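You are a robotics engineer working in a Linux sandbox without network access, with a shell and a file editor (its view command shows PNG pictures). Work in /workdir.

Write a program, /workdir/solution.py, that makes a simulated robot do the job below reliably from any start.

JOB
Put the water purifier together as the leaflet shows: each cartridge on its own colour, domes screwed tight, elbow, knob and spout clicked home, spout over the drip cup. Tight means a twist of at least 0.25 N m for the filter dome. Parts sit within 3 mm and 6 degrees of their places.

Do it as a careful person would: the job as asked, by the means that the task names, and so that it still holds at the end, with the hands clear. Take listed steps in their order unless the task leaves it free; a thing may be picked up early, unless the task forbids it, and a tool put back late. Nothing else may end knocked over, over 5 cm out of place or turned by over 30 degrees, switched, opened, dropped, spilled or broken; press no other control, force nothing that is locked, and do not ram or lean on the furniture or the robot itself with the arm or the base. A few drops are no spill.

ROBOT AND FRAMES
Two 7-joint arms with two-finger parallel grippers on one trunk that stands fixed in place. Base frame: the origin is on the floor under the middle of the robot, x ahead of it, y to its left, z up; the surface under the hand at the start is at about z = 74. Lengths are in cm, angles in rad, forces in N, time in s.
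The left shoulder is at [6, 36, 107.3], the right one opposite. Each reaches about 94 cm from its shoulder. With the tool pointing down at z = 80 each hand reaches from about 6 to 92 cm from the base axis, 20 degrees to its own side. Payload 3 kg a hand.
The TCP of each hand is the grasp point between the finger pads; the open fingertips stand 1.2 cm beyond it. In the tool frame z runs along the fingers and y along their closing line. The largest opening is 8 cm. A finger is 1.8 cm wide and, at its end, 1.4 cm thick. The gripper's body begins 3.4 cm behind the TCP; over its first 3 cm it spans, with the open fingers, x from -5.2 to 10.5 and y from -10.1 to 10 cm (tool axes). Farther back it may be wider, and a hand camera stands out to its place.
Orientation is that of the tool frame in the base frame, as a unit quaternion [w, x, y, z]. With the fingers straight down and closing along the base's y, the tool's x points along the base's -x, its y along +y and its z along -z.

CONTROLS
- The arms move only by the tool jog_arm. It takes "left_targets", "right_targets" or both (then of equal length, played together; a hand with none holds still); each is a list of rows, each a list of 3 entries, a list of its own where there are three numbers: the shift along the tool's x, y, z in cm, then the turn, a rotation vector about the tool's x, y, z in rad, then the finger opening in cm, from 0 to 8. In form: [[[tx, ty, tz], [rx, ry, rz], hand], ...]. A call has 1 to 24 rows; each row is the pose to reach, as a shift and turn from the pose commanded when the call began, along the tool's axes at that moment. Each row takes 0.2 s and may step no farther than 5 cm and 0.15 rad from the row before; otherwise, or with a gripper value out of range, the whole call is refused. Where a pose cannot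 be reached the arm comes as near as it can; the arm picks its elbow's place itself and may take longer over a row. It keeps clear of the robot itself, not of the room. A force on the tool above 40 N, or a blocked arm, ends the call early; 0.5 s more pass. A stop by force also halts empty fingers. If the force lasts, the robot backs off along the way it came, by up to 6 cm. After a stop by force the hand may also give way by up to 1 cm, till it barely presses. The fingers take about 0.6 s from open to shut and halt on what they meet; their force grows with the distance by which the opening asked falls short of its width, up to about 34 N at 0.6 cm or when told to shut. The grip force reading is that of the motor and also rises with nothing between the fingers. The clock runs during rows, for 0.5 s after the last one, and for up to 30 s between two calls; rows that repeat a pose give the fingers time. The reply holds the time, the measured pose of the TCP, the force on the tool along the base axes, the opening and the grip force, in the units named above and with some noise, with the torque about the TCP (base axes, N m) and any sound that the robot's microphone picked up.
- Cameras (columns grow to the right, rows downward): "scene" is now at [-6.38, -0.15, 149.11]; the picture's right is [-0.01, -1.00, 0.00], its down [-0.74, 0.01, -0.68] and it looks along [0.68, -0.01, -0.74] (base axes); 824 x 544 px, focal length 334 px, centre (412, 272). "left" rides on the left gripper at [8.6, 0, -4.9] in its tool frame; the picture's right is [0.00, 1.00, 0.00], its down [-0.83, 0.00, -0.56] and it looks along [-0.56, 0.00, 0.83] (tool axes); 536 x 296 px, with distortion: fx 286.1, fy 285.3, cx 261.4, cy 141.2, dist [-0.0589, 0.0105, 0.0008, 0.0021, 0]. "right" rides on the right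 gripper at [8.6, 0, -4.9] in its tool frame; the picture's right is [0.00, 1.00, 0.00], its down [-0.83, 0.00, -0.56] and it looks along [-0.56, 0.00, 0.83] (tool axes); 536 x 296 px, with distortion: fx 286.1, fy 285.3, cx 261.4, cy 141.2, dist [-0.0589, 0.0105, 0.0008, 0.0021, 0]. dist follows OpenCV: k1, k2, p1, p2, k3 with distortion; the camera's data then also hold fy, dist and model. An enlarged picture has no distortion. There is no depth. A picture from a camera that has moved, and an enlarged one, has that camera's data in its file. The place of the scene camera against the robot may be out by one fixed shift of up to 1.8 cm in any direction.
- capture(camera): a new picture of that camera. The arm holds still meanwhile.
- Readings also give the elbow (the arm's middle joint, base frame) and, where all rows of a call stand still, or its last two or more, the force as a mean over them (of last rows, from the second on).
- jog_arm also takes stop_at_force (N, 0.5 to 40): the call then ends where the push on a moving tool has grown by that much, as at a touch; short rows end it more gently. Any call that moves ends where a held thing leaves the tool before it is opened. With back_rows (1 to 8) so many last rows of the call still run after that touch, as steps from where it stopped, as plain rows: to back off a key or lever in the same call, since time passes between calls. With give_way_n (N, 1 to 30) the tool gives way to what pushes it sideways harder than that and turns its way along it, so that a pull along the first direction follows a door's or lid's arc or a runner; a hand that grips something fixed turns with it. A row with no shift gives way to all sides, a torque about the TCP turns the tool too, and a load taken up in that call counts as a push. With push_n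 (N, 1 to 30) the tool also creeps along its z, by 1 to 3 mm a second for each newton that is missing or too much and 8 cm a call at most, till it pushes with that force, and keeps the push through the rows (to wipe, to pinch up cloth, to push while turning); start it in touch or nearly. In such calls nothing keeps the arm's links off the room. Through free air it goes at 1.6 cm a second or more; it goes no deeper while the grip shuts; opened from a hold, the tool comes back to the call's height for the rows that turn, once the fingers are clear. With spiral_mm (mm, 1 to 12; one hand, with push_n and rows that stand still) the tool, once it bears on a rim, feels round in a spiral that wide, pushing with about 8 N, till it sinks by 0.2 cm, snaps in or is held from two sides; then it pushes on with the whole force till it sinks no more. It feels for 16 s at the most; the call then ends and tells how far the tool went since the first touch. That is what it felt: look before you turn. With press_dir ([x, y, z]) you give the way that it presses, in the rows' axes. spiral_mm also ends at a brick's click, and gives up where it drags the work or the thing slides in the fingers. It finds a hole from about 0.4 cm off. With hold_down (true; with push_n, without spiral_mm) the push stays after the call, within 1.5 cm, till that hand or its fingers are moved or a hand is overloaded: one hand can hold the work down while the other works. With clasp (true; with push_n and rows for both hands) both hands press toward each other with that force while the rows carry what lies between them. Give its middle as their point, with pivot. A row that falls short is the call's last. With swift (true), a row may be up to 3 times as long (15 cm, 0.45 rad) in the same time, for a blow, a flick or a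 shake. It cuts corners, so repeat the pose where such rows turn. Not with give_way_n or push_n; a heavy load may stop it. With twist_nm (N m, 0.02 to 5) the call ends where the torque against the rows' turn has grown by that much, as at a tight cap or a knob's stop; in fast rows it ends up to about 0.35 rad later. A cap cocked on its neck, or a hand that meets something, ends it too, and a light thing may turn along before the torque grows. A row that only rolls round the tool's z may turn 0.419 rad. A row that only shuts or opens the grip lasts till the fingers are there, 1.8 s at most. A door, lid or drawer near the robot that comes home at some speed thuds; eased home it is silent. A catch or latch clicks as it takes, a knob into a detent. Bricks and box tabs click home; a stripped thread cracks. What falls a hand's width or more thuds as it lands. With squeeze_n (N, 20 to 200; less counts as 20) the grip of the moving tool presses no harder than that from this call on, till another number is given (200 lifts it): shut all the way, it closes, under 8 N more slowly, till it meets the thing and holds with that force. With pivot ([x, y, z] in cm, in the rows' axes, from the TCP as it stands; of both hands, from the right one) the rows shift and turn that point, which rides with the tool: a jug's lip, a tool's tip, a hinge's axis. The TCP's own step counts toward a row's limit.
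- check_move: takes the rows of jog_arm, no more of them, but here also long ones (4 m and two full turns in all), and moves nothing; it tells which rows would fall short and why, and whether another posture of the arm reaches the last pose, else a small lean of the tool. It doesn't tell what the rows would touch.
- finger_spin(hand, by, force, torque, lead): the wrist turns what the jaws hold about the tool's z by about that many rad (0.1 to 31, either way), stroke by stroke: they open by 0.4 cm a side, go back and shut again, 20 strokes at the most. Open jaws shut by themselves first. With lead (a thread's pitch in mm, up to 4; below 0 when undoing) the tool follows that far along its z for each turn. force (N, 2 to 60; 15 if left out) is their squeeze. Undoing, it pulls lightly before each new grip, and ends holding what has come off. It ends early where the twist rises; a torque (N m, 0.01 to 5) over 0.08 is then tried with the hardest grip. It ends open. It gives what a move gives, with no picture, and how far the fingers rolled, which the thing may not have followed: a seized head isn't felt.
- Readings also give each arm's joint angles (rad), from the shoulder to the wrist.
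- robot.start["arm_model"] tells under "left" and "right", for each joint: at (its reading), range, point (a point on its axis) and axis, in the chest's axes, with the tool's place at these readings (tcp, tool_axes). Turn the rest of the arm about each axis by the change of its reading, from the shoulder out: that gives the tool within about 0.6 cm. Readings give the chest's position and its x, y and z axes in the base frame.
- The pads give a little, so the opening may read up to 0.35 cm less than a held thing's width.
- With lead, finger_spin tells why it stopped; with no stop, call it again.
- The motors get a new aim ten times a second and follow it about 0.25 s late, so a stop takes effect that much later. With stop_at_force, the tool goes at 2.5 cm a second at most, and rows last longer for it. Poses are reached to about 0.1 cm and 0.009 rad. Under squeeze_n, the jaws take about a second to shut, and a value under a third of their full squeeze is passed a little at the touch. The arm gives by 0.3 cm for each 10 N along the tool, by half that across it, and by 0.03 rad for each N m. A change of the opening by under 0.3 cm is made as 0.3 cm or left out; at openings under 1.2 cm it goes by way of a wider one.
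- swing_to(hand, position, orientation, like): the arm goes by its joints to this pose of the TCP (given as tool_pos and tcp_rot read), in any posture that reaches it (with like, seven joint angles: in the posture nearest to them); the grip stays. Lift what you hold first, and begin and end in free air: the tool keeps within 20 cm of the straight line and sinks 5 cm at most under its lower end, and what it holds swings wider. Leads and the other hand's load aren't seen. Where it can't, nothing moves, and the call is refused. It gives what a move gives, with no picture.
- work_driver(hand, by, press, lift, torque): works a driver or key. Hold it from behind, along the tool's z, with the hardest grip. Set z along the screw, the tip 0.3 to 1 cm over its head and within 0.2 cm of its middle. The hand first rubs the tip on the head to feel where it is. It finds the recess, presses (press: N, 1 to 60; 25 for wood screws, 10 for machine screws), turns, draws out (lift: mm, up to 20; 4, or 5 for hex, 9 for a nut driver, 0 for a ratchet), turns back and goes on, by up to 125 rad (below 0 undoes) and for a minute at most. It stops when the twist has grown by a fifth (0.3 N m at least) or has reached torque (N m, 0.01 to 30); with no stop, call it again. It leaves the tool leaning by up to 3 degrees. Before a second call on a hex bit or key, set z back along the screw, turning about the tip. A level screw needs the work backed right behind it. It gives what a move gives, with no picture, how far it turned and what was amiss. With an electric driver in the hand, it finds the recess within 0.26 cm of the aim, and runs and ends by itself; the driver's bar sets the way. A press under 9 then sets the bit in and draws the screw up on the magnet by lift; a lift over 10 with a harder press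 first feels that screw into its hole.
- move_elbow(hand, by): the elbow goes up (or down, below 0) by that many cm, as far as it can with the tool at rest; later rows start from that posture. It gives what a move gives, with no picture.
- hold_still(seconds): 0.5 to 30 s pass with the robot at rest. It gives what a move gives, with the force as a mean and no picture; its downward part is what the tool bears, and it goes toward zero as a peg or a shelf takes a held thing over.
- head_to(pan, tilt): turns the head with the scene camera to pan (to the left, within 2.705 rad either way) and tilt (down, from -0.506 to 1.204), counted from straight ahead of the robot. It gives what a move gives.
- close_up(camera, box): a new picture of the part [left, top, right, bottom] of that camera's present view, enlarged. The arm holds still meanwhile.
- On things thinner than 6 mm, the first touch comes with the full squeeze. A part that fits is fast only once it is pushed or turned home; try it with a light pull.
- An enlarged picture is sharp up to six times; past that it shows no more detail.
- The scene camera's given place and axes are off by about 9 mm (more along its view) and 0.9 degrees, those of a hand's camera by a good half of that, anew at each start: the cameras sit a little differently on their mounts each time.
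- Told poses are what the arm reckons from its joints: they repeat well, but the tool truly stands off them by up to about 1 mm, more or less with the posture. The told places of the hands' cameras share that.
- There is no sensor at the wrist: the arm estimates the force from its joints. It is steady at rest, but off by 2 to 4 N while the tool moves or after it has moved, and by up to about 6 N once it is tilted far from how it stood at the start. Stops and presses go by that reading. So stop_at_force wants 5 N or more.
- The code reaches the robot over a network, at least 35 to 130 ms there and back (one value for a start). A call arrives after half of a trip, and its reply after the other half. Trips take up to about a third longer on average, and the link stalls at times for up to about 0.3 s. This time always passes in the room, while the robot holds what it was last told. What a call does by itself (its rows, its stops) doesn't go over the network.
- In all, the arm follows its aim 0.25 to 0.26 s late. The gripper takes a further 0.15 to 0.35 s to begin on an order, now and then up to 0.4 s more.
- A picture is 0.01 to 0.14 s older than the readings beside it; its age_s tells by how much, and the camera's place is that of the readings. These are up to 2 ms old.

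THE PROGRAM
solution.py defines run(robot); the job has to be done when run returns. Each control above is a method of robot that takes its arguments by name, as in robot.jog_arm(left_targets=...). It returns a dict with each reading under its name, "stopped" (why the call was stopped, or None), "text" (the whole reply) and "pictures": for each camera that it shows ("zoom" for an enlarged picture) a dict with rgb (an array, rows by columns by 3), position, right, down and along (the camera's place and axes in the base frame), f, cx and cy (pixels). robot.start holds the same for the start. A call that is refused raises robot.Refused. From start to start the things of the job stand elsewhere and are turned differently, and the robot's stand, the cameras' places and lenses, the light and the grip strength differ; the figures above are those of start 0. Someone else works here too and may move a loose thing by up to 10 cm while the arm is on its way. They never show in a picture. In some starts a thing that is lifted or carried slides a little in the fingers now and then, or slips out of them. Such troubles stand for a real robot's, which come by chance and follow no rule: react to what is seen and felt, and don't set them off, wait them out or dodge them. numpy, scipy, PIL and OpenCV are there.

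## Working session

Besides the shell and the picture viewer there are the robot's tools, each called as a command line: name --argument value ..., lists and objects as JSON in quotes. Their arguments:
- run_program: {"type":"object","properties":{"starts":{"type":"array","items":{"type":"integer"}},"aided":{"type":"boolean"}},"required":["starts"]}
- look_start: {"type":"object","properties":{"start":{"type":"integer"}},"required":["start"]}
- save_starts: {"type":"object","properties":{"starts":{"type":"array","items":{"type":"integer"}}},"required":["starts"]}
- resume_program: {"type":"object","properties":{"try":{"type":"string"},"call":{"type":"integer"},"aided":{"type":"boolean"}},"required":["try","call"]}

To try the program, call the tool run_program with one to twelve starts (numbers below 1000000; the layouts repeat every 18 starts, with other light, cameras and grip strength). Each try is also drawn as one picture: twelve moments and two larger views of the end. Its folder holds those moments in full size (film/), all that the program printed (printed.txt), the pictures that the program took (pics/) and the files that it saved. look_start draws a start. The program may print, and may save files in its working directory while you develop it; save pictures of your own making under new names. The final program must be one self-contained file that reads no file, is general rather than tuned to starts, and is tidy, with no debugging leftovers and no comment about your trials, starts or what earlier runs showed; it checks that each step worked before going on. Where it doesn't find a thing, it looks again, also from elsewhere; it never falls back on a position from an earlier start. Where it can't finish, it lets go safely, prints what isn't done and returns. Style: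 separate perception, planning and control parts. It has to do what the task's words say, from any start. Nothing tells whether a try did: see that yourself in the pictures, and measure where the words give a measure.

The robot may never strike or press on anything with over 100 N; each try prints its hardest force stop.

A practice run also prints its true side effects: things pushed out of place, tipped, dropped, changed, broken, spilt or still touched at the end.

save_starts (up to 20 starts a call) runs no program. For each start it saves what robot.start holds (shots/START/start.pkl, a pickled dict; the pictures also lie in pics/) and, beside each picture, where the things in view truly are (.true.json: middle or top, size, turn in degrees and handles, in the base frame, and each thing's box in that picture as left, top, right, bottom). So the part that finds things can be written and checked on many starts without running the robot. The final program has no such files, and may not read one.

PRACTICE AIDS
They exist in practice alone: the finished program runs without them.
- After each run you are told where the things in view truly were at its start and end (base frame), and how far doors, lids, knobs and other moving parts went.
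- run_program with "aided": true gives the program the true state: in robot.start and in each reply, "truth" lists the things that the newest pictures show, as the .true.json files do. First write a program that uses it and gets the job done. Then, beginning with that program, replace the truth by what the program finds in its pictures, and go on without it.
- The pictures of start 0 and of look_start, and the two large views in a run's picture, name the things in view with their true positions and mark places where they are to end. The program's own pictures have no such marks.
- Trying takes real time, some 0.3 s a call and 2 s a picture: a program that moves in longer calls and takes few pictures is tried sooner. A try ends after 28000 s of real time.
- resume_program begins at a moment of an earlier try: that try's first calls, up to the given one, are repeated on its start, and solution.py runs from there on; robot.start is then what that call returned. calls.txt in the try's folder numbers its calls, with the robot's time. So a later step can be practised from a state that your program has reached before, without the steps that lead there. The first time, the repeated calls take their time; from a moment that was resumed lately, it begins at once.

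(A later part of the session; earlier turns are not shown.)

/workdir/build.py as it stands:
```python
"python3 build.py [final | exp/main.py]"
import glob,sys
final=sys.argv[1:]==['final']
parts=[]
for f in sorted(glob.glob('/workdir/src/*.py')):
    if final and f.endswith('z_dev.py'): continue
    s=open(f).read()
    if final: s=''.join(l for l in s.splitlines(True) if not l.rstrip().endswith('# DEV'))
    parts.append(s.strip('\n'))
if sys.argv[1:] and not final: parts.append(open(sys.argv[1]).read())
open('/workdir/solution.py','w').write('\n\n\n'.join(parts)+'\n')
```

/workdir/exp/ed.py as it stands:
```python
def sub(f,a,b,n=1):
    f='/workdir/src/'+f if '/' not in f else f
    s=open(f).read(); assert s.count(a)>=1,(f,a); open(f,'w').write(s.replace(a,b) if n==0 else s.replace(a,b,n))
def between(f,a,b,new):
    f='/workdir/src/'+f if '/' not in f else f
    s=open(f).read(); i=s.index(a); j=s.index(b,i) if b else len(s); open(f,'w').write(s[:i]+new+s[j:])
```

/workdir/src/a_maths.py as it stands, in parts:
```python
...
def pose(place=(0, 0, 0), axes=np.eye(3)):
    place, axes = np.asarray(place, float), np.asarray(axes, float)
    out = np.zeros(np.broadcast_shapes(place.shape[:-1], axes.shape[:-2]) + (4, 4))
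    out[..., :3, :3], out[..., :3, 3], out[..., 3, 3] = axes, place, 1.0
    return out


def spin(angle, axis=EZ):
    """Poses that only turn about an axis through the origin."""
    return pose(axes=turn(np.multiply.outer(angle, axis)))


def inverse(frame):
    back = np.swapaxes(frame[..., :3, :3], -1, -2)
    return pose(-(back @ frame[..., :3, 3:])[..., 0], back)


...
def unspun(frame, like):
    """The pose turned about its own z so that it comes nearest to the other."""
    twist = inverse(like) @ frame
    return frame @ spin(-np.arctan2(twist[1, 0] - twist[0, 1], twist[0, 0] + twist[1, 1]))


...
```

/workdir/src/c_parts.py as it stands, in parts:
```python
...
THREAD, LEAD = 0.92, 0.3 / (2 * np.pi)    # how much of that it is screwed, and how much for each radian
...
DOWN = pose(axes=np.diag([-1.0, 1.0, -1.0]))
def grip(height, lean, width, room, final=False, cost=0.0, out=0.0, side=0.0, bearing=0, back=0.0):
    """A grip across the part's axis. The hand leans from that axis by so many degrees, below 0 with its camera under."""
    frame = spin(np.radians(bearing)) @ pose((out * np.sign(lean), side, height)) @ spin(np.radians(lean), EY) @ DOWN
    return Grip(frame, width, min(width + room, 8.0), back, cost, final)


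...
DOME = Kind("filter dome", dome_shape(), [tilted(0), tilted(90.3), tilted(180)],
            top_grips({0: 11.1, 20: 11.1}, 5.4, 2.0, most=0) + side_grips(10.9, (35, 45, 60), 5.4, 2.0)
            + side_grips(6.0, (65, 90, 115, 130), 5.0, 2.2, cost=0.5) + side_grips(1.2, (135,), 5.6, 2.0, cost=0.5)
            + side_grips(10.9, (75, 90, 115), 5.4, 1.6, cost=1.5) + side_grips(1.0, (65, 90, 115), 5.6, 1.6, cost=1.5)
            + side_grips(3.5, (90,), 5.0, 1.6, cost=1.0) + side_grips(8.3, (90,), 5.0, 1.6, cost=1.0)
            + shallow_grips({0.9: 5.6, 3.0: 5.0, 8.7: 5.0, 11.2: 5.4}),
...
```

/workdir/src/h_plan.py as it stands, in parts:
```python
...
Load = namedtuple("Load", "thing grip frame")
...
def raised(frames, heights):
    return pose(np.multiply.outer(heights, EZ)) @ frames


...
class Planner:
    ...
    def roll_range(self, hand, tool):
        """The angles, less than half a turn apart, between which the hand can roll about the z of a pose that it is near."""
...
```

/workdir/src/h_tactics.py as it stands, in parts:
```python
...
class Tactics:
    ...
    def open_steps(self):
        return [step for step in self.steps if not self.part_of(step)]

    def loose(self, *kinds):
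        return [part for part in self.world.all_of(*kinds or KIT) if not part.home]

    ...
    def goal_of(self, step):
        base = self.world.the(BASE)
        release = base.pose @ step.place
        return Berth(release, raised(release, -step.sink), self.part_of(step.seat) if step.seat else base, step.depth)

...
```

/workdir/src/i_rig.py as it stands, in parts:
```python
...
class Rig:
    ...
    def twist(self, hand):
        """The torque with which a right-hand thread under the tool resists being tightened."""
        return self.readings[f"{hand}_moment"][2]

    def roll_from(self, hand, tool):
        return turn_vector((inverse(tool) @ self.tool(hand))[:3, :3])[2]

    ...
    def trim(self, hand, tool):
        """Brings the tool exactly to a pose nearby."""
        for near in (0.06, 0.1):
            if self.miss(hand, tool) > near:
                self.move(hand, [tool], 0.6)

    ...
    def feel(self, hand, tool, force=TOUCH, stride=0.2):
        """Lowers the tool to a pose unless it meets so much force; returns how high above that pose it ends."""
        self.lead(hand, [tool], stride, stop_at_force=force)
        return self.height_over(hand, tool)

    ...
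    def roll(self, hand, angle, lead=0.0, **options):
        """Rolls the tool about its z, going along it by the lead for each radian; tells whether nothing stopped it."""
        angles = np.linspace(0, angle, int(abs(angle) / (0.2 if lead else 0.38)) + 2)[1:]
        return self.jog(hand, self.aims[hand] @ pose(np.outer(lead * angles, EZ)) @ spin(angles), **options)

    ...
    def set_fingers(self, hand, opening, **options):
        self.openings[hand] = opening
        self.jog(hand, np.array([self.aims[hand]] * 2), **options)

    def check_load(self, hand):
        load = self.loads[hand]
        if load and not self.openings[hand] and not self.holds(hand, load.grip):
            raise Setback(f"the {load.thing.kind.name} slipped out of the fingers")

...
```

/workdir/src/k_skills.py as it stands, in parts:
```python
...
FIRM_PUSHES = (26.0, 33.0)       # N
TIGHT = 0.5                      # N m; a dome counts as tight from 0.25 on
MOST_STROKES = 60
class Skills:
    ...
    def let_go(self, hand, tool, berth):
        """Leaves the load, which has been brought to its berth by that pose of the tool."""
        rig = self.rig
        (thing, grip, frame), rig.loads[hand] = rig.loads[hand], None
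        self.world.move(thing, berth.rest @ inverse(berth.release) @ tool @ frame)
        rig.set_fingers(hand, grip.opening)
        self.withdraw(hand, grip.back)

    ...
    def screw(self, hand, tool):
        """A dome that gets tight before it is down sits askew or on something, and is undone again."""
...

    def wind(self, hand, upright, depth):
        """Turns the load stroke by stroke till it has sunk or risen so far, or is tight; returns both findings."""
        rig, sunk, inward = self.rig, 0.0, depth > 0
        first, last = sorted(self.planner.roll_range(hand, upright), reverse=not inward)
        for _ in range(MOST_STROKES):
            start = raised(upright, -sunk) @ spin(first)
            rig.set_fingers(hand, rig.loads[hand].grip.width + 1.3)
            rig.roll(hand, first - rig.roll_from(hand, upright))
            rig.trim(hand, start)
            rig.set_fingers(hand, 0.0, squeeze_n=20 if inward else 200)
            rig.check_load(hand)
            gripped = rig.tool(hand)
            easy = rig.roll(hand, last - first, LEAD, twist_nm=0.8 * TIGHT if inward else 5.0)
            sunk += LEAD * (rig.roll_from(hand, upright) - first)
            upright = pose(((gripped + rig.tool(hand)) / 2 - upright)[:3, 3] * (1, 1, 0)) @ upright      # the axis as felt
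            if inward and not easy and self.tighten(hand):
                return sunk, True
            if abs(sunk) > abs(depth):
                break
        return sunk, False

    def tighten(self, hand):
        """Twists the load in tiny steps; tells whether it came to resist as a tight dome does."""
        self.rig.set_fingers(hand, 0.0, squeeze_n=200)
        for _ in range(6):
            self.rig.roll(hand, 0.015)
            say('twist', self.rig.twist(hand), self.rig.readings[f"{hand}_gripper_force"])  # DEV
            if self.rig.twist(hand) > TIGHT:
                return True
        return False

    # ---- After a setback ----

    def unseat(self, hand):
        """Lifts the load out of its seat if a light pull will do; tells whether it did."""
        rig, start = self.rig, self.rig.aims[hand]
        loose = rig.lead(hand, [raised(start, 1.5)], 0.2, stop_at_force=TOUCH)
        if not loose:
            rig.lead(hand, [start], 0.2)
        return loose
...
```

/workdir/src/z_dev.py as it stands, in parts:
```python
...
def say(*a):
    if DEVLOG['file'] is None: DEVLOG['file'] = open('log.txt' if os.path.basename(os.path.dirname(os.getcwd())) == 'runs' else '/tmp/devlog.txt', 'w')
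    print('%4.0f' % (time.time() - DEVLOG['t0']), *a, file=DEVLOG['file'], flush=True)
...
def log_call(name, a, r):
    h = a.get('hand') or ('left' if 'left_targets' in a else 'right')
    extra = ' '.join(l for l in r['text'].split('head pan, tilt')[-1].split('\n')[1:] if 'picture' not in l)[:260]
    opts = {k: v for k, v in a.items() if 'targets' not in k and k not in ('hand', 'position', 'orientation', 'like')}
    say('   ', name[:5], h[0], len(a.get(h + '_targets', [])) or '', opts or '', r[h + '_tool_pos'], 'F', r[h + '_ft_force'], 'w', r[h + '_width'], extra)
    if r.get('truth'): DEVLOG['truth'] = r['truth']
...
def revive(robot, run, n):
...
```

```bash
cd /workdir && sed -n '468,485p' runs/037_start89/log.txt | cut -c1-170; echo ....; sed -n '700,750p' runs/037_start89/log.txt | cut -c1-170 | grep -v glance; echo ...; sed -n '905,951p' runs/037_start89/log.txt | cut -c1-150
```

```text
1593     jog_a r 4 {'stop_at_force': 8.0} [73.85, -11.19, 90.78] F [0.7, -1.2, -2.4] w 5.28 
1594 in hand #201 filter dome 0.25 sh0.90 sn0.65 e4675348 [-0.05, -0.07, 4.92] tilt 180 moved [-0.0, -0.03, -0.02, -0.02, -0.07, 0.0]
1595 seat #202 purifier base 0.25 sh0.25 sn0.95 e0899059 [68.89, -20.87, 77.1] tilt 0 moved [0.04, 0.02, -0.0, -0.0, -0.0, 0.02]
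1600     jog_a r 6 {'stop_at_force': 8.0} [73.88, -11.21, 89.58] F [-1.1, -0.6, -1.3] w 5.28 
1600 left -0.14 [ 0.05 -0.03]
1607     jog_a r 4 {'stop_at_force': 8.0} [73.78, -11.15, 89.33] F [-3.8, -1.4, 3.4] w 5.28 
1613     jog_a r 2  [73.78, -11.16, 89.33] F [-1.0, -0.7, -1.1] w 6.68 
1614     jog_a r 4  [73.85, -11.12, 89.04] F [-1.5, 0.0, -2.6] w 6.68 
1615     jog_a r 1  [73.83, -11.22, 89.28] F [-1.7, 0.2, -3.0] w 6.68 
1616     jog_a r 1  [73.9, -11.18, 89.35] F [-1.3, 0.1, -2.6] w 6.68 
1622     jog_a r 2 {'squeeze_n': 20} [73.92, -11.13, 89.38] F [-1.5, 0.7, -2.5] w 5.28 
1647     jog_a r 16 {'twist_nm': 0.4} [73.64, -11.14, 89.22] F [-8.1, -0.3, 0.6] w 5.28 
1653     jog_a r 2  [73.63, -11.15, 89.22] F [1.7, 0.1, -1.1] w 6.68 
1656     jog_a r 8  [73.89, -11.14, 89.18] F [-0.2, -0.5, -1.9] w 6.68 
1657     jog_a r 1  [73.72, -11.13, 89.23] F [0.1, -0.9, -3.6] w 6.68 
1663     jog_a r 2 {'squeeze_n': 20} [73.8, -11.13, 89.21] F [-0.3, -0.8, -2.8] w 5.28 
1671     jog_a r 16 {'twist_nm': 0.4} [73.8, -11.13, 89.19] F [1.9, 1.1, -3.0] w 5.28 stopped in row 4 (right hand): the torque grew by the amount asked; the commanded po
1677     jog_a r 2 {'squeeze_n': 200} [73.8, -11.13, 89.19] F [2.2, 1.5, -3.2] w 5.28 
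....
2834     jog_a r 1  [73.17, -21.2, 94.44] F [1.1, 0.5, -2.3] w 7.36 
2835     jog_a l 1  [36.56, 35.99, 158.18] F [-1.1, -0.3, 1.8] w 5.68 
2842     jog_a r 19  [36.59, -35.85, 158.21] F [1.2, -0.6, -1.0] w 7.36 
2857     jog_a r 18  [70.94, -25.34, 98.16] F [1.3, 0.8, -3.2] w 7.36 
2863     jog_a r 9  [69.41, -11.33, 96.48] F [1.2, 1.4, -0.5] w 7.36 
2864 inspect #236 filter dome 0.32 sh0.88 sn0.71 e5354587 [73.32, -21.2, 84.39] tilt 0 
2867     jog_a r 1  [69.45, -11.33, 97.37] F [-0.1, 0.5, -0.8] w 7.36 
2872     jog_a r 9  [70.78, -25.54, 99.08] F [2.0, 1.6, -1.4] w 7.36 
2874 inspect #238 filter dome 0.30 sh0.86 sn0.74 e3345586 [73.31, -21.2, 84.39] tilt 0 
2875 PLAN filter dome | filter dome 0.7 right grip 0 lean 0 carry goal clock 1164.3
2877     jog_a r 2  [73.32, -21.31, 95.4] F [1.0, 0.1, -1.1] w 7.36 
2880     jog_a r 3  [73.26, -21.24, 92.32] F [1.1, -0.2, 0.0] w 7.36 
2885     jog_a r 8 {'stop_at_force': 8.0} [73.3, -21.16, 89.35] F [0.6, -0.4, -1.5] w 7.36 
2892     jog_a r 2 {'squeeze_n': 200} [73.3, -21.15, 89.34] F [0.3, -0.1, -1.4] w 5.28 
2900     jog_a r 4 {'stop_at_force': 8.0} [73.31, -21.13, 89.34] F [-0.1, -0.2, -1.1] w 5.28 stopped in row 4 (right hand): the force on the tool changed by as much as wa
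2905     jog_a r 2  [73.31, -21.13, 89.34] F [0.1, -0.2, -1.2] w 6.68 
2907     jog_a r 4  [73.32, -21.18, 89.36] F [-0.1, 1.0, 0.3] w 6.68 
2908     jog_a r 1  [73.31, -21.2, 89.35] F [-0.5, 1.1, 0.4] w 6.68 
2914     jog_a r 2 {'squeeze_n': 20} [73.26, -21.21, 89.26] F [-0.4, 0.7, 1.2] w 5.16 
2939     jog_a r 16 {'twist_nm': 0.4} [73.19, -21.12, 89.12] F [-3.5, 0.3, 1.2] w 5.16 
2948     jog_a r 2  [73.19, -21.12, 89.12] F [0.6, -0.4, 0.6] w 6.68 
2950     jog_a r 8  [73.29, -21.27, 89.17] F [0.4, 0.8, -1.6] w 6.68 
2952     jog_a r 1  [73.32, -21.16, 89.17] F [0.6, 1.0, -1.8] w 6.68 
2958     jog_a r 2 {'squeeze_n': 20} [73.21, -21.12, 89.14] F [-3.6, 0.7, -1.5] w 5.28 
3000     jog_a r 16 {'twist_nm': 0.4} [73.29, -21.17, 89.05] F [-0.3, 1.3, -2.1] w 5.28 stopped in row 16 (right hand): the torque grew by the amount asked; the commanded
3010     jog_a r 2 {'squeeze_n': 200} [73.29, -21.17, 89.05] F [-0.3, 0.6, -2.3] w 5.28 
3015     jog_a r 1  [73.29, -21.17, 89.05] F [0.1, 1.3, -2.2] w 5.28 
3015 twist 0.28 34.2
3020     jog_a r 1  [73.29, -21.17, 89.05] F [0.1, 1.3, -1.9] w 5.28 
...
3627 seat #278 purifier base 0.33 sh0.34 sn0.94 e9999869 [68.7, -20.97, 77.1] tilt 0 moved [-0.05, -0.07, -0.0, 0.0, -0.0, 0.02]
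3629     jog_a r 1  [72.63, -31.15, 100.95] F [-0.9, 1.2, -1.0] w 5.2 
3640     jog_a r 22 {'stop_at_force': 8.0} [72.66, -31.11, 92.3] F [0.8, 0.5, -0.7] w 5.2 
3643     jog_a r 4 {'stop_at_force': 8.0} [72.7, -31.12, 90.79] F [1.4, 0.3, -2.4] w 5.2 
3644 in hand #279 filter dome 0.19 sh0.90 sn0.68 e2583247 [0.07, -0.04, 4.91] tilt 180 moved [-0.01, 0.01, -0.03, 0.04, -0.06, -0.0]
3646 seat #280 purifier base 0.26 sh0.25 sn0.91 e6889759 [68.69, -20.95, 77.1] tilt 0 moved [-0.01, 0.02, 0.0, 0.0, -0.0, 0.01]
3647     jog_a r 1  [72.7, -31.12, 90.74] F [1.3, 0.3, -2.5] w 5.2 
3653     jog_a r 6 {'stop_at_force': 8.0} [72.63, -31.1, 89.58] F [1.2, -0.6, -1.9] w 5.2 
3653 left -0.13 [-0.07 -0.  ]
3662     jog_a r 4 {'stop_at_force': 8.0} [72.64, -31.13, 89.34] F [-0.8, -1.2, 3.9] w 5.2 
3669     jog_a r 2  [72.64, -31.13, 89.34] F [1.3, -0.7, -1.3] w 6.72 
3671     jog_a r 4  [72.68, -31.07, 89.01] F [0.5, 0.1, -1.1] w 6.72 
3673     jog_a r 1  [72.65, -31.18, 89.37] F [1.3, 0.7, -2.8] w 6.72 
3680     jog_a r 2 {'squeeze_n': 20} [72.61, -31.22, 89.36] F [2.1, 0.4, -2.5] w 5.28 
3706     jog_a r 16 {'twist_nm': 0.4} [72.58, -31.12, 89.25] F [-4.2, 0.5, -1.3] w 5.28 
3710     jog_a r 2  [72.64, -31.22, 89.17] F [0.4, 0.3, -1.3] w 6.64 
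3713     jog_a r 8  [72.61, -31.18, 89.21] F [-0.1, -0.8, -0.9] w 6.64 
3714     jog_a r 1  [72.61, -31.19, 89.19] F [0.3, -0.7, -1.3] w 6.64 
3721     jog_a r 2 {'squeeze_n': 20} [72.6, -31.2, 89.19] F [0.5, -0.9, -1.4] w 5.2 
3748     jog_a r 16 {'twist_nm': 0.4} [72.57, -31.15, 89.03] F [0.4, 2.0, 0.8] w 5.2 
3751     jog_a r 2  [72.57, -31.15, 89.04] F [0.9, 1.5, 0.7] w 6.72 
3753     jog_a r 8  [72.61, -31.17, 89.05] F [1.1, 1.8, -3.0] w 6.72 
3754     jog_a r 1  [72.61, -31.18, 89.04] F [1.1, 2.1, -2.4] w 6.72 
3760     jog_a r 2 {'squeeze_n': 20} [72.59, -31.19, 89.05] F [1.0, 2.2, -2.5] w 5.28 
3791     jog_a r 16 {'twist_nm': 0.4} [72.58, -31.16, 88.91] F [0.3, -1.1, -0.7] w 5.28 
3799     jog_a r 2  [72.58, -31.17, 88.92] F [1.0, -1.1, -0.8] w 6.68 
3802     jog_a r 8  [72.62, -31.2, 88.85] F [-1.4, -0.6, -1.1] w 6.68 
3803     jog_a r 1  [72.62, -31.23, 88.95] F [-1.5, -0.8, -1.7] w 6.68 
3809     jog_a r 2 {'squeeze_n': 20} [72.6, -31.24, 88.94] F [-2.6, -0.4, -1.5] w 5.28 
3832     jog_a r 16 {'twist_nm': 0.4} [72.56, -31.12, 88.8] F [0.3, 3.5, -0.9] w 5.28 
3837     jog_a r 2  [72.56, -31.2, 88.81] F [0.1, 1.4, -1.0] w 6.68 
3839     jog_a r 8  [72.6, -31.11, 88.81] F [-1.5, 0.0, -1.8] w 6.68 
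3840     jog_a r 1  [72.6, -31.19, 88.8] F [-1.1, 0.6, -2.2] w 6.68 
3848     jog_a r 2 {'squeeze_n': 20} [72.6, -31.19, 88.8] F [-1.3, 0.5, -2.1] w 5.16 
3879     jog_a r 16 {'twist_nm': 0.4} [72.56, -31.17, 88.69] F [1.8, -0.1, -0.9] w 5.16 stopped in row 12 (right hand): the torque grew by the amount 
3885     jog_a r 2 {'squeeze_n': 200} [72.56, -31.17, 88.69] F [1.9, 0.2, -0.9] w 5.16 
3891     jog_a r 1  [72.56, -31.17, 88.69] F [2.2, 0.5, -0.9] w 5.16 
3891 twist 0.46 34.0
3897     jog_a r 1  [72.56, -31.17, 88.69] F [2.3, 0.6, -0.3] w 5.16 
3897 twist 0.47 34.6
3902     jog_a r 1  [72.56, -31.17, 88.69] F [1.9, 0.6, -0.2] w 5.16 
3902 twist 0.45 33.6
3908     jog_a r 1  [72.56, -31.17, 88.69] F [2.3, 0.3, -0.5] w 5.16 
3908 twist 0.47 34.3
3913     jog_a r 1  [72.56, -31.17, 88.69] F [2.4, 0.2, -0.6] w 5.16 
3913 twist 0.51 33.6
3913 screwed 0.67 of 0.92 True
```

```bash
cd /workdir && for d in runs/03[5-7]*; do echo -n "$(basename $d): "; grep -h "twist [0-9-]\|screwed\|twist_nm': 0.4" $d/log.txt | awk '{ if ($2=="twist") printf "%s ", $3; else if ($2=="screwed") printf "=>%s/%s\n      ", $3,$5; else printf "|" }'; echo; done | cut -c1-220
```

```text
035_start72: |||||||-0.11 -0.05 0.02 0.02 0.04 0.06 |0.15 -0.23 0.88 =>0.92/0.90
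      |||||||-0.12 -0.08 -0.1 -0.03 0.0 0.09 |0.22 0.6 =>0.91/0.88
      |||||||0.58 =>0.91/0.85
      
035_start76: |||0.03 -0.03 0.04 0.06 0.03 0.01 ||||0.15 0.04 0.37 0.32 -0.27 -0.06 |0.09 0.25 0.22 0.36 0.45 0.56 =>0.92/0.92
      |||||||0.55 =>0.92/0.91
      |||||||0.29 0.57 =>0.91/0.89
      
035_start81: |||||||0.91 =>0.91/0.92
      |||||||0.42 0.67 =>0.91/0.92
      |||||||0.48 0.54 =>0.91/0.92
      
035_start83: |||||||-0.29 0.58 =>0.91/0.86
      |||||||-0.13 -0.1 -0.02 0.01 0.08 0.22 |0.46 0.61 =>0.94/0.88
      |||||||0.52 =>0.91/0.89
      
035_start87: |||||||0.54 =>0.91/0.92
      |||||||0.8 =>0.91/0.88
      |||||||0.15 0.26 0.28 0.28 0.26 0.22 |0.49 0.77 =>0.93/0.91
      
036_start91: |||||||0.75 =>0.91/0.85
      |||||0.13 0.1 0.25 0.3 0.3 0.32 |-0.04 0.1 0.17 0.33 0.32 0.25 ||0.5 1.02 =>0.91/0.88
      |||||||0.14 0.13 0.3 0.67 =>0.92/0.80
      
036_start92: |||||||-0.17 -0.1 -0.07 -0.02 -0.03 -0.09 |-0.11 0.58 =>0.91/0.90
      |||||||0.29 0.43 0.26 0.54 =>0.90/0.89
      |||||||-0.6 -0.1 0.05 0.03 0.54 =>0.93/0.90
      
036_start93: |||||||0.0 0.09 0.14 0.14 0.16 0.14 |0.37 1.03 =>1.06/0.84
      |||||||0.35 0.61 =>0.91/0.84
      |||||||0.6 =>0.91/0.88
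      
036_start97: 
036_start98: |||||||0.88 =>0.94/0.92
      |||||||0.47 0.6 =>0.93/0.92
      |||||||0.17 0.58 =>0.93/0.91
      
037_start84: |||||||0.26 0.25 0.27 0.28 0.13 0.19 |0.22 0.43 0.38 0.46 0.38 0.39 |0.24 0.57 =>0.93/0.92
      |||||||0.11 0.74 =>0.91/0.90
      |||||||0.01 -0.01 0.1 0.16 0.24 0.35 |0.43 -0.03 1.05 =>0.91/0.82
      
037_start85: |||||||-0.2 0.65 =>0.91/0.92
      ||||||0.15 0.07 0.07 0.11 0.05 -0.06 |0.52 =>0.91/0.92
      |||||||0.58 =>0.93/0.92
      
037_start86: |||||||0.42 0.95 =>0.91/0.92
      |||||||-0.1 0.88 =>0.90/0.91
      |||||||0.54 =>0.91/0.92
      
037_start88: |||||||0.0 0.11 0.19 0.23 0.38 0.38 |-0.29 -0.28 -0.06 1.22 =>0.91/0.91
      |||||||0.44 0.54 =>0.92/0.92
      |||||||0.76 =>0.91/0.90
      
037_start89: ||0.45 0.37 0.34 0.33 0.35 0.37 ||||||0.79 =>0.91/0.91
      |0.32 0.36 0.36 0.42 0.44 0.48 ||||0.37 0.48 0.48 0.54 =>0.55/0.87
      ||0.28 0.35 0.27 0.19 0.27 0.26 |||||0.17 1.09 =>0.92/0.92
      |||||0.46 0.47 0.45 0.47 0.51 =>0.67/0.92
      |||||||0.38 0.98 =>0.92/0.92
      
037_start99: |||||||0.79 =>0.91/0.89
      |||||||-0.12 0.58 =>0.91/0.92
      |||||||0.38 0.53 =>0.92/0.84
      
```

```bash
cd /workdir && ls runs | head -70 | tr '\n' ' '; ls runs/037_start89; sed -n '400,402p' runs/037_start89/calls.txt | cut -c1-400; cat exp/main_screw.py | head -50
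```

```text
002_start1 003_start0 004_start2 005_start2 006_start12 007_start12 008_start2 009_start2 010_start2 011_start2 012_start2 013_start18 013_start19 013_start20 013_start21 013_start22 013_start23 013_start24 013_start25 013_start26 014_start27 014_start28 014_start29 014_start30 014_start31 014_start32 014_start33 014_start34 014_start35 015_start37 015_start40 016_start36 016_start37 016_start38 016_start39 017_start36 017_start37 017_start38 017_start39 018_start40 018_start41 018_start42 018_start43 018_start44 018_start45 018_start46 018_start47 018_start48 018_start49 018_start50 018_start51 019_start52 019_start53 020_start42 020_start45 020_start46 021_start36 021_start48 022_start36 022_start51 023_start42 023_start50 024_start42 024_start43 025_start42 025_start50 026_start42 026_start50 027_start42 027_start50 calls.txt
end.pkl
film
film.png
log.txt
m
pics
printed.txt
solution.py
v
world.pkl
400 605.0 s jog_arm
401 606.6 s jog_arm
402 606.7 s close_up
def run(robot):
    job = revive(robot, '028_start59', 174); rig, W, hand = job.rig, job.world, 'right'
    step = job.tactics.open_steps()[0]; goal = job.tactics.goal_of(step); print(step.kind.name, goal.release[:3, 3])
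    part = min(job.tactics.loose(DOME), key=lambda t: abs(t.pose[2, 2] - 1)); g = DOME.grips[0]
    rig.loads[hand] = Load(part, g, inverse(g.frame)); rig.busy_hand = hand; rig.openings[hand] = 0.0
    tool = unspun(goal.release, rig.tool(hand) @ inverse(g.frame)) @ g.frame
    print(job.skills.screw(hand, tool), rig.readings['clock'])
    job.skills.let_go(hand, tool, goal); part.home = step; job.sight.check_seat(part); print(part.home is step)
```

```bash
cd /workdir && ls runs | sed -n '71,90p' | tr '\n' ' '; python3 - <<'EOF'
import re
L=open('runs/037_start89/log.txt').read().split('\n')
n=0
for l in L:
    if re.match(r'\s*\d+\s+(jog_a|swing|head_)',l): n+=1
    if l.startswith('1600 left'): print(n); break
C=[l.split() for l in open('runs/037_start89/calls.txt')]
k=0
for i,c in enumerate(C):
    if len(c)>3 and c[3] in('jog_arm','swing_to','head_to'):
        k+=1
        if k==n: print(C[i-5:i+3])
EOF
sed -n '451,470p' runs/037_start89/log.txt | cut -c1-120 | tail -6
```

```text
028_start59 028_start60 028_start64 028_start68 029_start59 030_start59 031_start59 032_start59 033_start59 034_start54 034_start55 034_start62 034_start63 034_start70 035_start72 035_start76 035_start81 035_start83 035_start87 036_start91 261
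[['473', '756.0', 's', 'jog_arm'], ['474', '761.0', 's', 'jog_arm'], ['475', '762.4', 's', 'jog_arm'], ['476', '762.5', 's', 'close_up'], ['477', '762.9', 's', 'close_up'], ['478', '764.8', 's', 'jog_arm'], ['479', '766.2', 's', 'jog_arm'], ['480', '768.0', 's', 'jog_arm']]
1574 seat #200 purifier base 0.28 sh0.28 sn0.89 e0999079 [68.85, -20.89, 77.1] tilt 0 moved [0.13, -0.02, -0.0, -0.0, -0
1576     jog_a r 1  [73.8, -11.15, 100.98] F [1.1, -0.5, -2.1] w 5.28 
1589     jog_a r 22 {'stop_at_force': 8.0} [73.86, -11.22, 92.33] F [0.3, -1.1, -1.4] w 5.28 
1593     jog_a r 4 {'stop_at_force': 8.0} [73.85, -11.19, 90.78] F [0.7, -1.2, -2.4] w 5.28 
1594 in hand #201 filter dome 0.25 sh0.90 sn0.65 e4675348 [-0.05, -0.07, 4.92] tilt 180 moved [-0.0, -0.03, -0.02, -0.02
1595 seat #202 purifier base 0.25 sh0.25 sn0.95 e0899059 [68.89, -20.87, 77.1] tilt 0 moved [0.04, 0.02, -0.0, -0.0, -0.
```

```bash
cd /workdir && cp -r src exp/old/src_ctx11 && ./exp/t <<'EOF'
from ed import *
sub('z_dev.py', "'w', r[h + '_width'], extra)", "'w', r[h + '_width'], 'M', r[h + '_moment'][2], extra)")
EOF
cat > exp/main_tw.py <<'EOF'
def run(robot):
    job = revive(robot, '037_start89', 202); rig, W, hand = job.rig, job.world, 'right'; sk = job.skills
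    step = job.tactics.open_steps()[0]; goal = job.tactics.goal_of(step); print(step.kind.name, goal.release[:3, 3])
    part = min(job.tactics.loose(DOME), key=lambda t: abs(t.pose[2, 2] - 1)); g = DOME.grips[0]
    rig.loads[hand] = Load(part, g, inverse(g.frame)); rig.busy_hand = hand; rig.openings[hand] = 0.0
    tool = unspun(goal.release, rig.tool(hand) @ inverse(g.frame)) @ g.frame
    rig.feel(hand, raised(rig.aims[hand], -0.6))
    upright = unspun(pose((*(tool @ inverse(g.frame))[:2, 3], rig.tool(hand)[2, 3])) @ DOWN, rig.tool(hand))
    first, last = sorted(job.planner.roll_range(hand, upright)); sunk = 0; M = lambda: rig.readings[hand + '_moment']
    for k in range(9):
        start = raised(upright, -min(sunk, .92)) @ spin(first)
        rig.set_fingers(hand, g.width + 1.3)
        rig.roll(hand, first - rig.roll_from(hand, upright)); rig.trim(hand, start); m0 = M()[2]
        rig.set_fingers(hand, 0.0, squeeze_n=20); m1 = M()[2]
        easy = rig.roll(hand, last - first - .15, LEAD, twist_nm=0.4); m2 = M()[2]
        sunk += LEAD * (rig.roll_from(hand, upright) - first)
        rig.set_fingers(hand, 0.0, squeeze_n=200); seq = []; a0 = rig.roll_from(hand, upright); ang = []
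        for i in range(4 if sunk < .88 else 12):
            rig.roll(hand, 0.015); seq.append(M()[2]); ang.append(round(1000 * (rig.roll_from(hand, upright) - a0)))
            if M()[2] > 1.3: break
        rig.set_fingers(hand, g.width + 1.3); m3 = M()[2]; a3 = round(1000 * (rig.roll_from(hand, upright) - a0))
        free = []
        for i in range(2): rig.roll(hand, 0.015); free.append(M()[2])
        print('%.2f' % sunk, easy, 'back', m0, 'shut', m1, 'stroke', m2, 'steps', seq, ang, 'released', m3, a3, 'free', free)
    sk.let_go(hand, tool, goal)
EOF
python3 build.py exp/main_tw.py
```

```text
(no output)
```

resume_program --try "037_start89" --call 478 --aided true

```text
start 89: the program ran to its end; ended at 936 s after 138 calls; force stops 0; side effects: none; picture: runs/038_start89/film.png
truly, at the start (base frame, cm): purifier base middle [68.5, -20.9, 77.1], turned -93.0 degrees; sealing ring middle [50.9, -8.0, 75.7], turned -92.0 degrees; sediment cartridge middle [52.9, 2.3, 78.2], turned -173.0 degrees; cartridge stopper middle [43.3, -33.2, 75.3], turned 175.0 degrees; sealing ring middle [50.6, -15.5, 75.7], turned -92.0 degrees; carbon cartridge middle [86.3, 10.3, 78.2], turned -29.0 degrees; cartridge stopper middle [44.3, -8.2, 75.3], turned 26.0 degrees; sealing ring middle [50.3, -23.0, 75.7], turned -92.0 degrees; mineral cartridge middle [45.1, 2.9, 78.2], turned -42.0 degrees; cartridge stopper middle [40.7, -38.3, 75.3], turned 122.0 degrees; drip cup middle [59.9, -42.6, 74.9], turned 138.0 degrees; drip grid middle [45.5, -55.6, 75.1], turned 149.0 degrees; filter dome middle [77.8, -55.6, 76.7], turned -38.0 degrees; filter dome middle [71.8, -43.6, 76.7], turned 87.0 degrees; filter dome middle [68.8, -53.6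, 76.7], turned -54.0 degrees; hose elbow middle [52.7, 9.7, 75.0], turned 103.0 degrees
truly, at the end (base frame, cm): purifier base middle [68.6, -20.9, 77.1], turned -93.0 degrees; sealing ring middle [73.8, -11.3, 77.0], turned -93.0 degrees; sediment cartridge middle [73.8, -11.2, 82.8], turned -180.0 degrees; cartridge stopper middle [72.6, -31.1, 87.5], turned -99.0 degrees; sealing ring middle [73.3, -21.1, 77.0], turned -95.0 degrees; carbon cartridge middle [73.2, -21.2, 82.8], turned -128.0 degrees; cartridge stopper middle [73.8, -11.2, 87.4], turned 114.0 degrees; sealing ring middle [72.6, -31.2, 77.0], turned -78.0 degrees; mineral cartridge middle [72.5, -31.1, 82.8], turned -102.0 degrees; cartridge stopper middle [73.2, -21.2, 87.4], turned -165.0 degrees; drip cup middle [59.9, -42.6, 74.9], turned 138.0 degrees; drip grid middle [45.5, -55.6, 75.1], turned 149.0 degrees; filter dome middle [77.8, -55.6, 76.7], turned -38.0 degrees; filter dome middle [73.8, -11.2, 83.5], turned 179.0 degrees; filter dome middle [68.8, -53.6, 76.7], turned -54.0 degrees; hose elbow middle [52.7, 9.7, 75.0], turned 103.0 degrees
filter dome [ 73.8736832  -11.14597978  78.59999391]
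0.14 True back 0.3 shut 0.32 stroke 0.02 steps [0.05, 0.04, 0.06, 0.1] [18, 32, 44, 58] released 0.07 62 free [0.02, 0.12]
0.27 True back 0.15 shut 0.14 stroke 0.29 steps [0.32, 0.36, 0.3, 0.34] [12, 24, 46, 58] released 0.31 60 free [0.22, 0.2]
0.41 True back 0.15 shut 0.18 stroke 0.3 steps [0.34, 0.31, 0.29, 0.27] [10, 30, 42, 62] released 0.25 60 free [0.21, 0.21]
0.54 True back 0.25 shut 0.22 stroke 0.11 steps [0.13, 0.19, 0.18, 0.16] [14, 28, 44, 59] released 0.12 59 free [0.11, 0.15]
0.68 True back 0.21 shut 0.2 stroke 0.36 steps [0.39, 0.46, 0.48, 0.43] [12, 26, 40, 58] released 0.39 61 free [0.47, 0.41]
0.82 True back 0.25 shut 0.21 stroke 0.29 steps [0.42, 0.4, 0.38, 0.39] [16, 34, 48, 64] released 0.3 66 free [0.22, 0.2]
0.89 False back 0.28 shut 0.33 stroke 0.37 steps [0.53, 0.49, 0.47, 0.48, 0.46, 0.5, 0.46, 0.48, 0.5, 0.51, 0.55, 0.55] [8, 33, 42, 55, 69, 86, 98, 115, 129, 147, 161, 174] released 0.36 174 free [0.33, 0.35]
0.90 False back 0.41 shut 0.34 stroke 0.33 steps [0.32, 0.26, 0.28, 0.31, 0.34, 0.32, 0.27, 0.2, 0.17, 0.2, 0.2, 0.27] [14, 26, 40, 54, 72, 86, 103, 117, 133, 147, 165, 177] released 0.21 177 free [0.28, 0.23]
0.92 False back 0.28 shut 0.27 stroke 0.32 steps [0.91, 1.1, 1.16, 1.14, 1.09, 1.42] [0, 6, 20, 31, 41, 56] released 0.26 91 free [0.28, 0.32]
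```

```bash
cd /workdir && ./exp/t <<'EOF'
from ed import *
between('k_skills.py', "    def wind(self", "    # ---- After a setback", '''    def wind(self, hand, upright, depth):
        """Turns the load stroke by stroke till it has sunk or risen so far, or is tight; returns both findings."""
        rig, sunk, inward, stiff = self.rig, 0.0, depth > 0, False
        first, last = sorted(self.planner.roll_range(hand, upright), reverse=not inward)
        for _ in range(MOST_STROKES):
            rig.loosen_grip(hand)
            rig.roll(hand, first - rig.roll_from(hand, upright))
            rig.trim(hand, raised(upright, -sunk) @ spin(first))
            if stiff and self.tighten(hand):
                return sunk, True
            rig.set_fingers(hand, 0.0, squeeze_n=20 if inward else 200)
            rig.check_load(hand)
            gripped = rig.tool(hand)
            easy = rig.roll(hand, last - rig.roll_from(hand, upright), LEAD, twist_nm=TIGHT if inward else 5.0)
            sunk += LEAD * (rig.roll_from(hand, upright) - first)
            upright = pose(((gripped + rig.tool(hand)) / 2 - upright)[:3, 3] * (1, 1, 0)) @ upright      # the axis as felt
            stiff = inward and (not easy or sunk > depth - 0.35)
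            if abs(sunk) > abs(depth):
                break
        return sunk, False

    def tighten(self, hand):
        """Twists the load in tiny steps and lets go; tells whether it came to resist as a tight dome does.

        The torque reading drifts, so the twist is taken as what the reading loses when the fingers open.
        """
        rig, idle = self.rig, self.rig.twist(hand)
        rig.set_fingers(hand, 0.0, squeeze_n=200)
        for _ in range(24):
            if rig.twist(hand) < idle + 1.4 * TIGHT:
                rig.roll(hand, 0.016)
        held = rig.twist(hand)
        rig.loosen_grip(hand)
        say('twist %.2f' % (held - rig.twist(hand)), idle, held)  # DEV
        return held - rig.twist(hand) > TIGHT

''')
sub('k_skills.py', "TIGHT = 0.5                      # N m; a dome counts as tight from 0.25 on", "TIGHT = 0.4                      # N m; the 0.25 that a dome needs, and a margin")
sub('i_rig.py', "    def check_load(self, hand):", '''    def loosen_grip(self, hand):
        self.set_fingers(hand, self.loads[hand].grip.width + 1.3)

    def check_load(self, hand):''')
EOF
cat exp/ed.py; sed -n '/def screw/,/def unseat/p' src/k_skills.py | tail -25
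cat > exp/main_tw.py <<'EOF'
def run(robot):
    job = revive(robot, '037_start89', 202); rig, W, hand = job.rig, job.world, 'right'; sk = job.skills
    step = job.tactics.open_steps()[0]; goal = job.tactics.goal_of(step); print(step.kind.name, goal.release[:3, 3])
    part = min(job.tactics.loose(DOME), key=lambda t: abs(t.pose[2, 2] - 1)); g = DOME.grips[0]
    rig.loads[hand] = Load(part, g, inverse(g.frame)); rig.busy_hand = hand; rig.openings[hand] = 0.0
    tool = unspun(goal.release, rig.tool(hand) @ inverse(g.frame)) @ g.frame
    print(sk.screw(hand, tool), rig.readings['clock'])
    sk.let_go(hand, tool, goal)
EOF
python3 build.py exp/main_tw.py
```

```text
def sub(f,a,b,n=1):
    f='/workdir/src/'+f if '/' not in f else f
    s=open(f).read(); assert s.count(a)>=1,(f,a); open(f,'w').write(s.replace(a,b) if n==0 else s.replace(a,b,n))
def between(f,a,b,new):
    f='/workdir/src/'+f if '/' not in f else f
    s=open(f).read(); i=s.index(a); j=s.index(b,i) if b else len(s); open(f,'w').write(s[:i]+new+s[j:])
            sunk += LEAD * (rig.roll_from(hand, upright) - first)
            upright = pose(((gripped + rig.tool(hand)) / 2 - upright)[:3, 3] * (1, 1, 0)) @ upright      # the axis as felt
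            stiff = inward and (not easy or sunk > depth - 0.35)
            if abs(sunk) > abs(depth):
                break
        return sunk, False

    def tighten(self, hand):
        """Twists the load in tiny steps and lets go; tells whether it came to resist as a tight dome does.

        The torque reading drifts, so the twist is taken as what the reading loses when the fingers open.
        """
        rig, idle = self.rig, self.rig.twist(hand)
        rig.set_fingers(hand, 0.0, squeeze_n=200)
        for _ in range(24):
            if rig.twist(hand) < idle + 1.4 * TIGHT:
                rig.roll(hand, 0.016)
        held = rig.twist(hand)
        rig.loosen_grip(hand)
        say('twist %.2f' % (held - rig.twist(hand)), idle, held)  # DEV
        return held - rig.twist(hand) > TIGHT

    # ---- After a setback ----

    def unseat(self, hand):
```

resume_program --try "037_start89" --call 478 --aided true

```text
start 89: the program ran to its end; ended at 880 s after 79 calls; force stops 0; side effects: none; picture: runs/039_start89/film.png
truly, at the start (base frame, cm): purifier base middle [68.5, -20.9, 77.1], turned -93.0 degrees; sealing ring middle [50.9, -8.0, 75.7], turned -92.0 degrees; sediment cartridge middle [52.9, 2.3, 78.2], turned -173.0 degrees; cartridge stopper middle [43.3, -33.2, 75.3], turned 175.0 degrees; sealing ring middle [50.6, -15.5, 75.7], turned -92.0 degrees; carbon cartridge middle [86.3, 10.3, 78.2], turned -29.0 degrees; cartridge stopper middle [44.3, -8.2, 75.3], turned 26.0 degrees; sealing ring middle [50.3, -23.0, 75.7], turned -92.0 degrees; mineral cartridge middle [45.1, 2.9, 78.2], turned -42.0 degrees; cartridge stopper middle [40.7, -38.3, 75.3], turned 122.0 degrees; drip cup middle [59.9, -42.6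, 74.9], turned 138.0 degrees; drip grid middle [45.5, -55.6, 75.1], turned 149.0 degrees; filter dome middle [77.8, -55.6, 76.7], turned -38.0 degrees; filter dome middle [71.8, -43.6, 76.7], turned 87.0 degrees; filter dome middle [68.8, -53.6, 76.7], turned -54.0 degrees; hose elbow middle [52.7, 9.7, 75.0], turned 103.0 degrees
truly, at the end (base frame, cm): purifier base middle [68.6, -20.9, 77.1], turned -93.0 degrees; sealing ring middle [73.8, -11.2, 77.0], turned -96.0 degrees; sediment cartridge middle [73.8, -11.2, 82.8], turned -180.0 degrees; cartridge stopper middle [72.6, -31.1, 87.5], turned -99.0 degrees; sealing ring middle [73.3, -21.2, 77.0], turned -95.0 degrees; carbon cartridge middle [73.2, -21.2, 82.8], turned -128.0 degrees; cartridge stopper middle [73.8, -11.2, 87.4], turned 114.0 degrees; sealing ring middle [72.6, -31.2, 77.0], turned -78.0 degrees; mineral cartridge middle [72.5, -31.2, 82.8], turned -102.0 degrees; cartridge stopper middle [73.2, -21.2, 87.4], turned -164.0 degrees; drip cup middle [59.9, -42.6, 74.9], turned 138.0 degrees; drip grid middle [45.5, -55.6, 75.1], turned 149.0 degrees; filter dome middle [77.8, -55.6, 76.7], turned -38.0 degrees; filter dome middle [73.8, -11.2, 83.5], turned 180.0 degrees; filter dome middle [68.8, -53.6, 76.7], turned -54.0 degrees; hose elbow middle [52.7, 9.7, 75.0], turned 103.0 degrees
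filter dome [ 73.8736832  -11.14597978  78.59999391]
True 876.7
```

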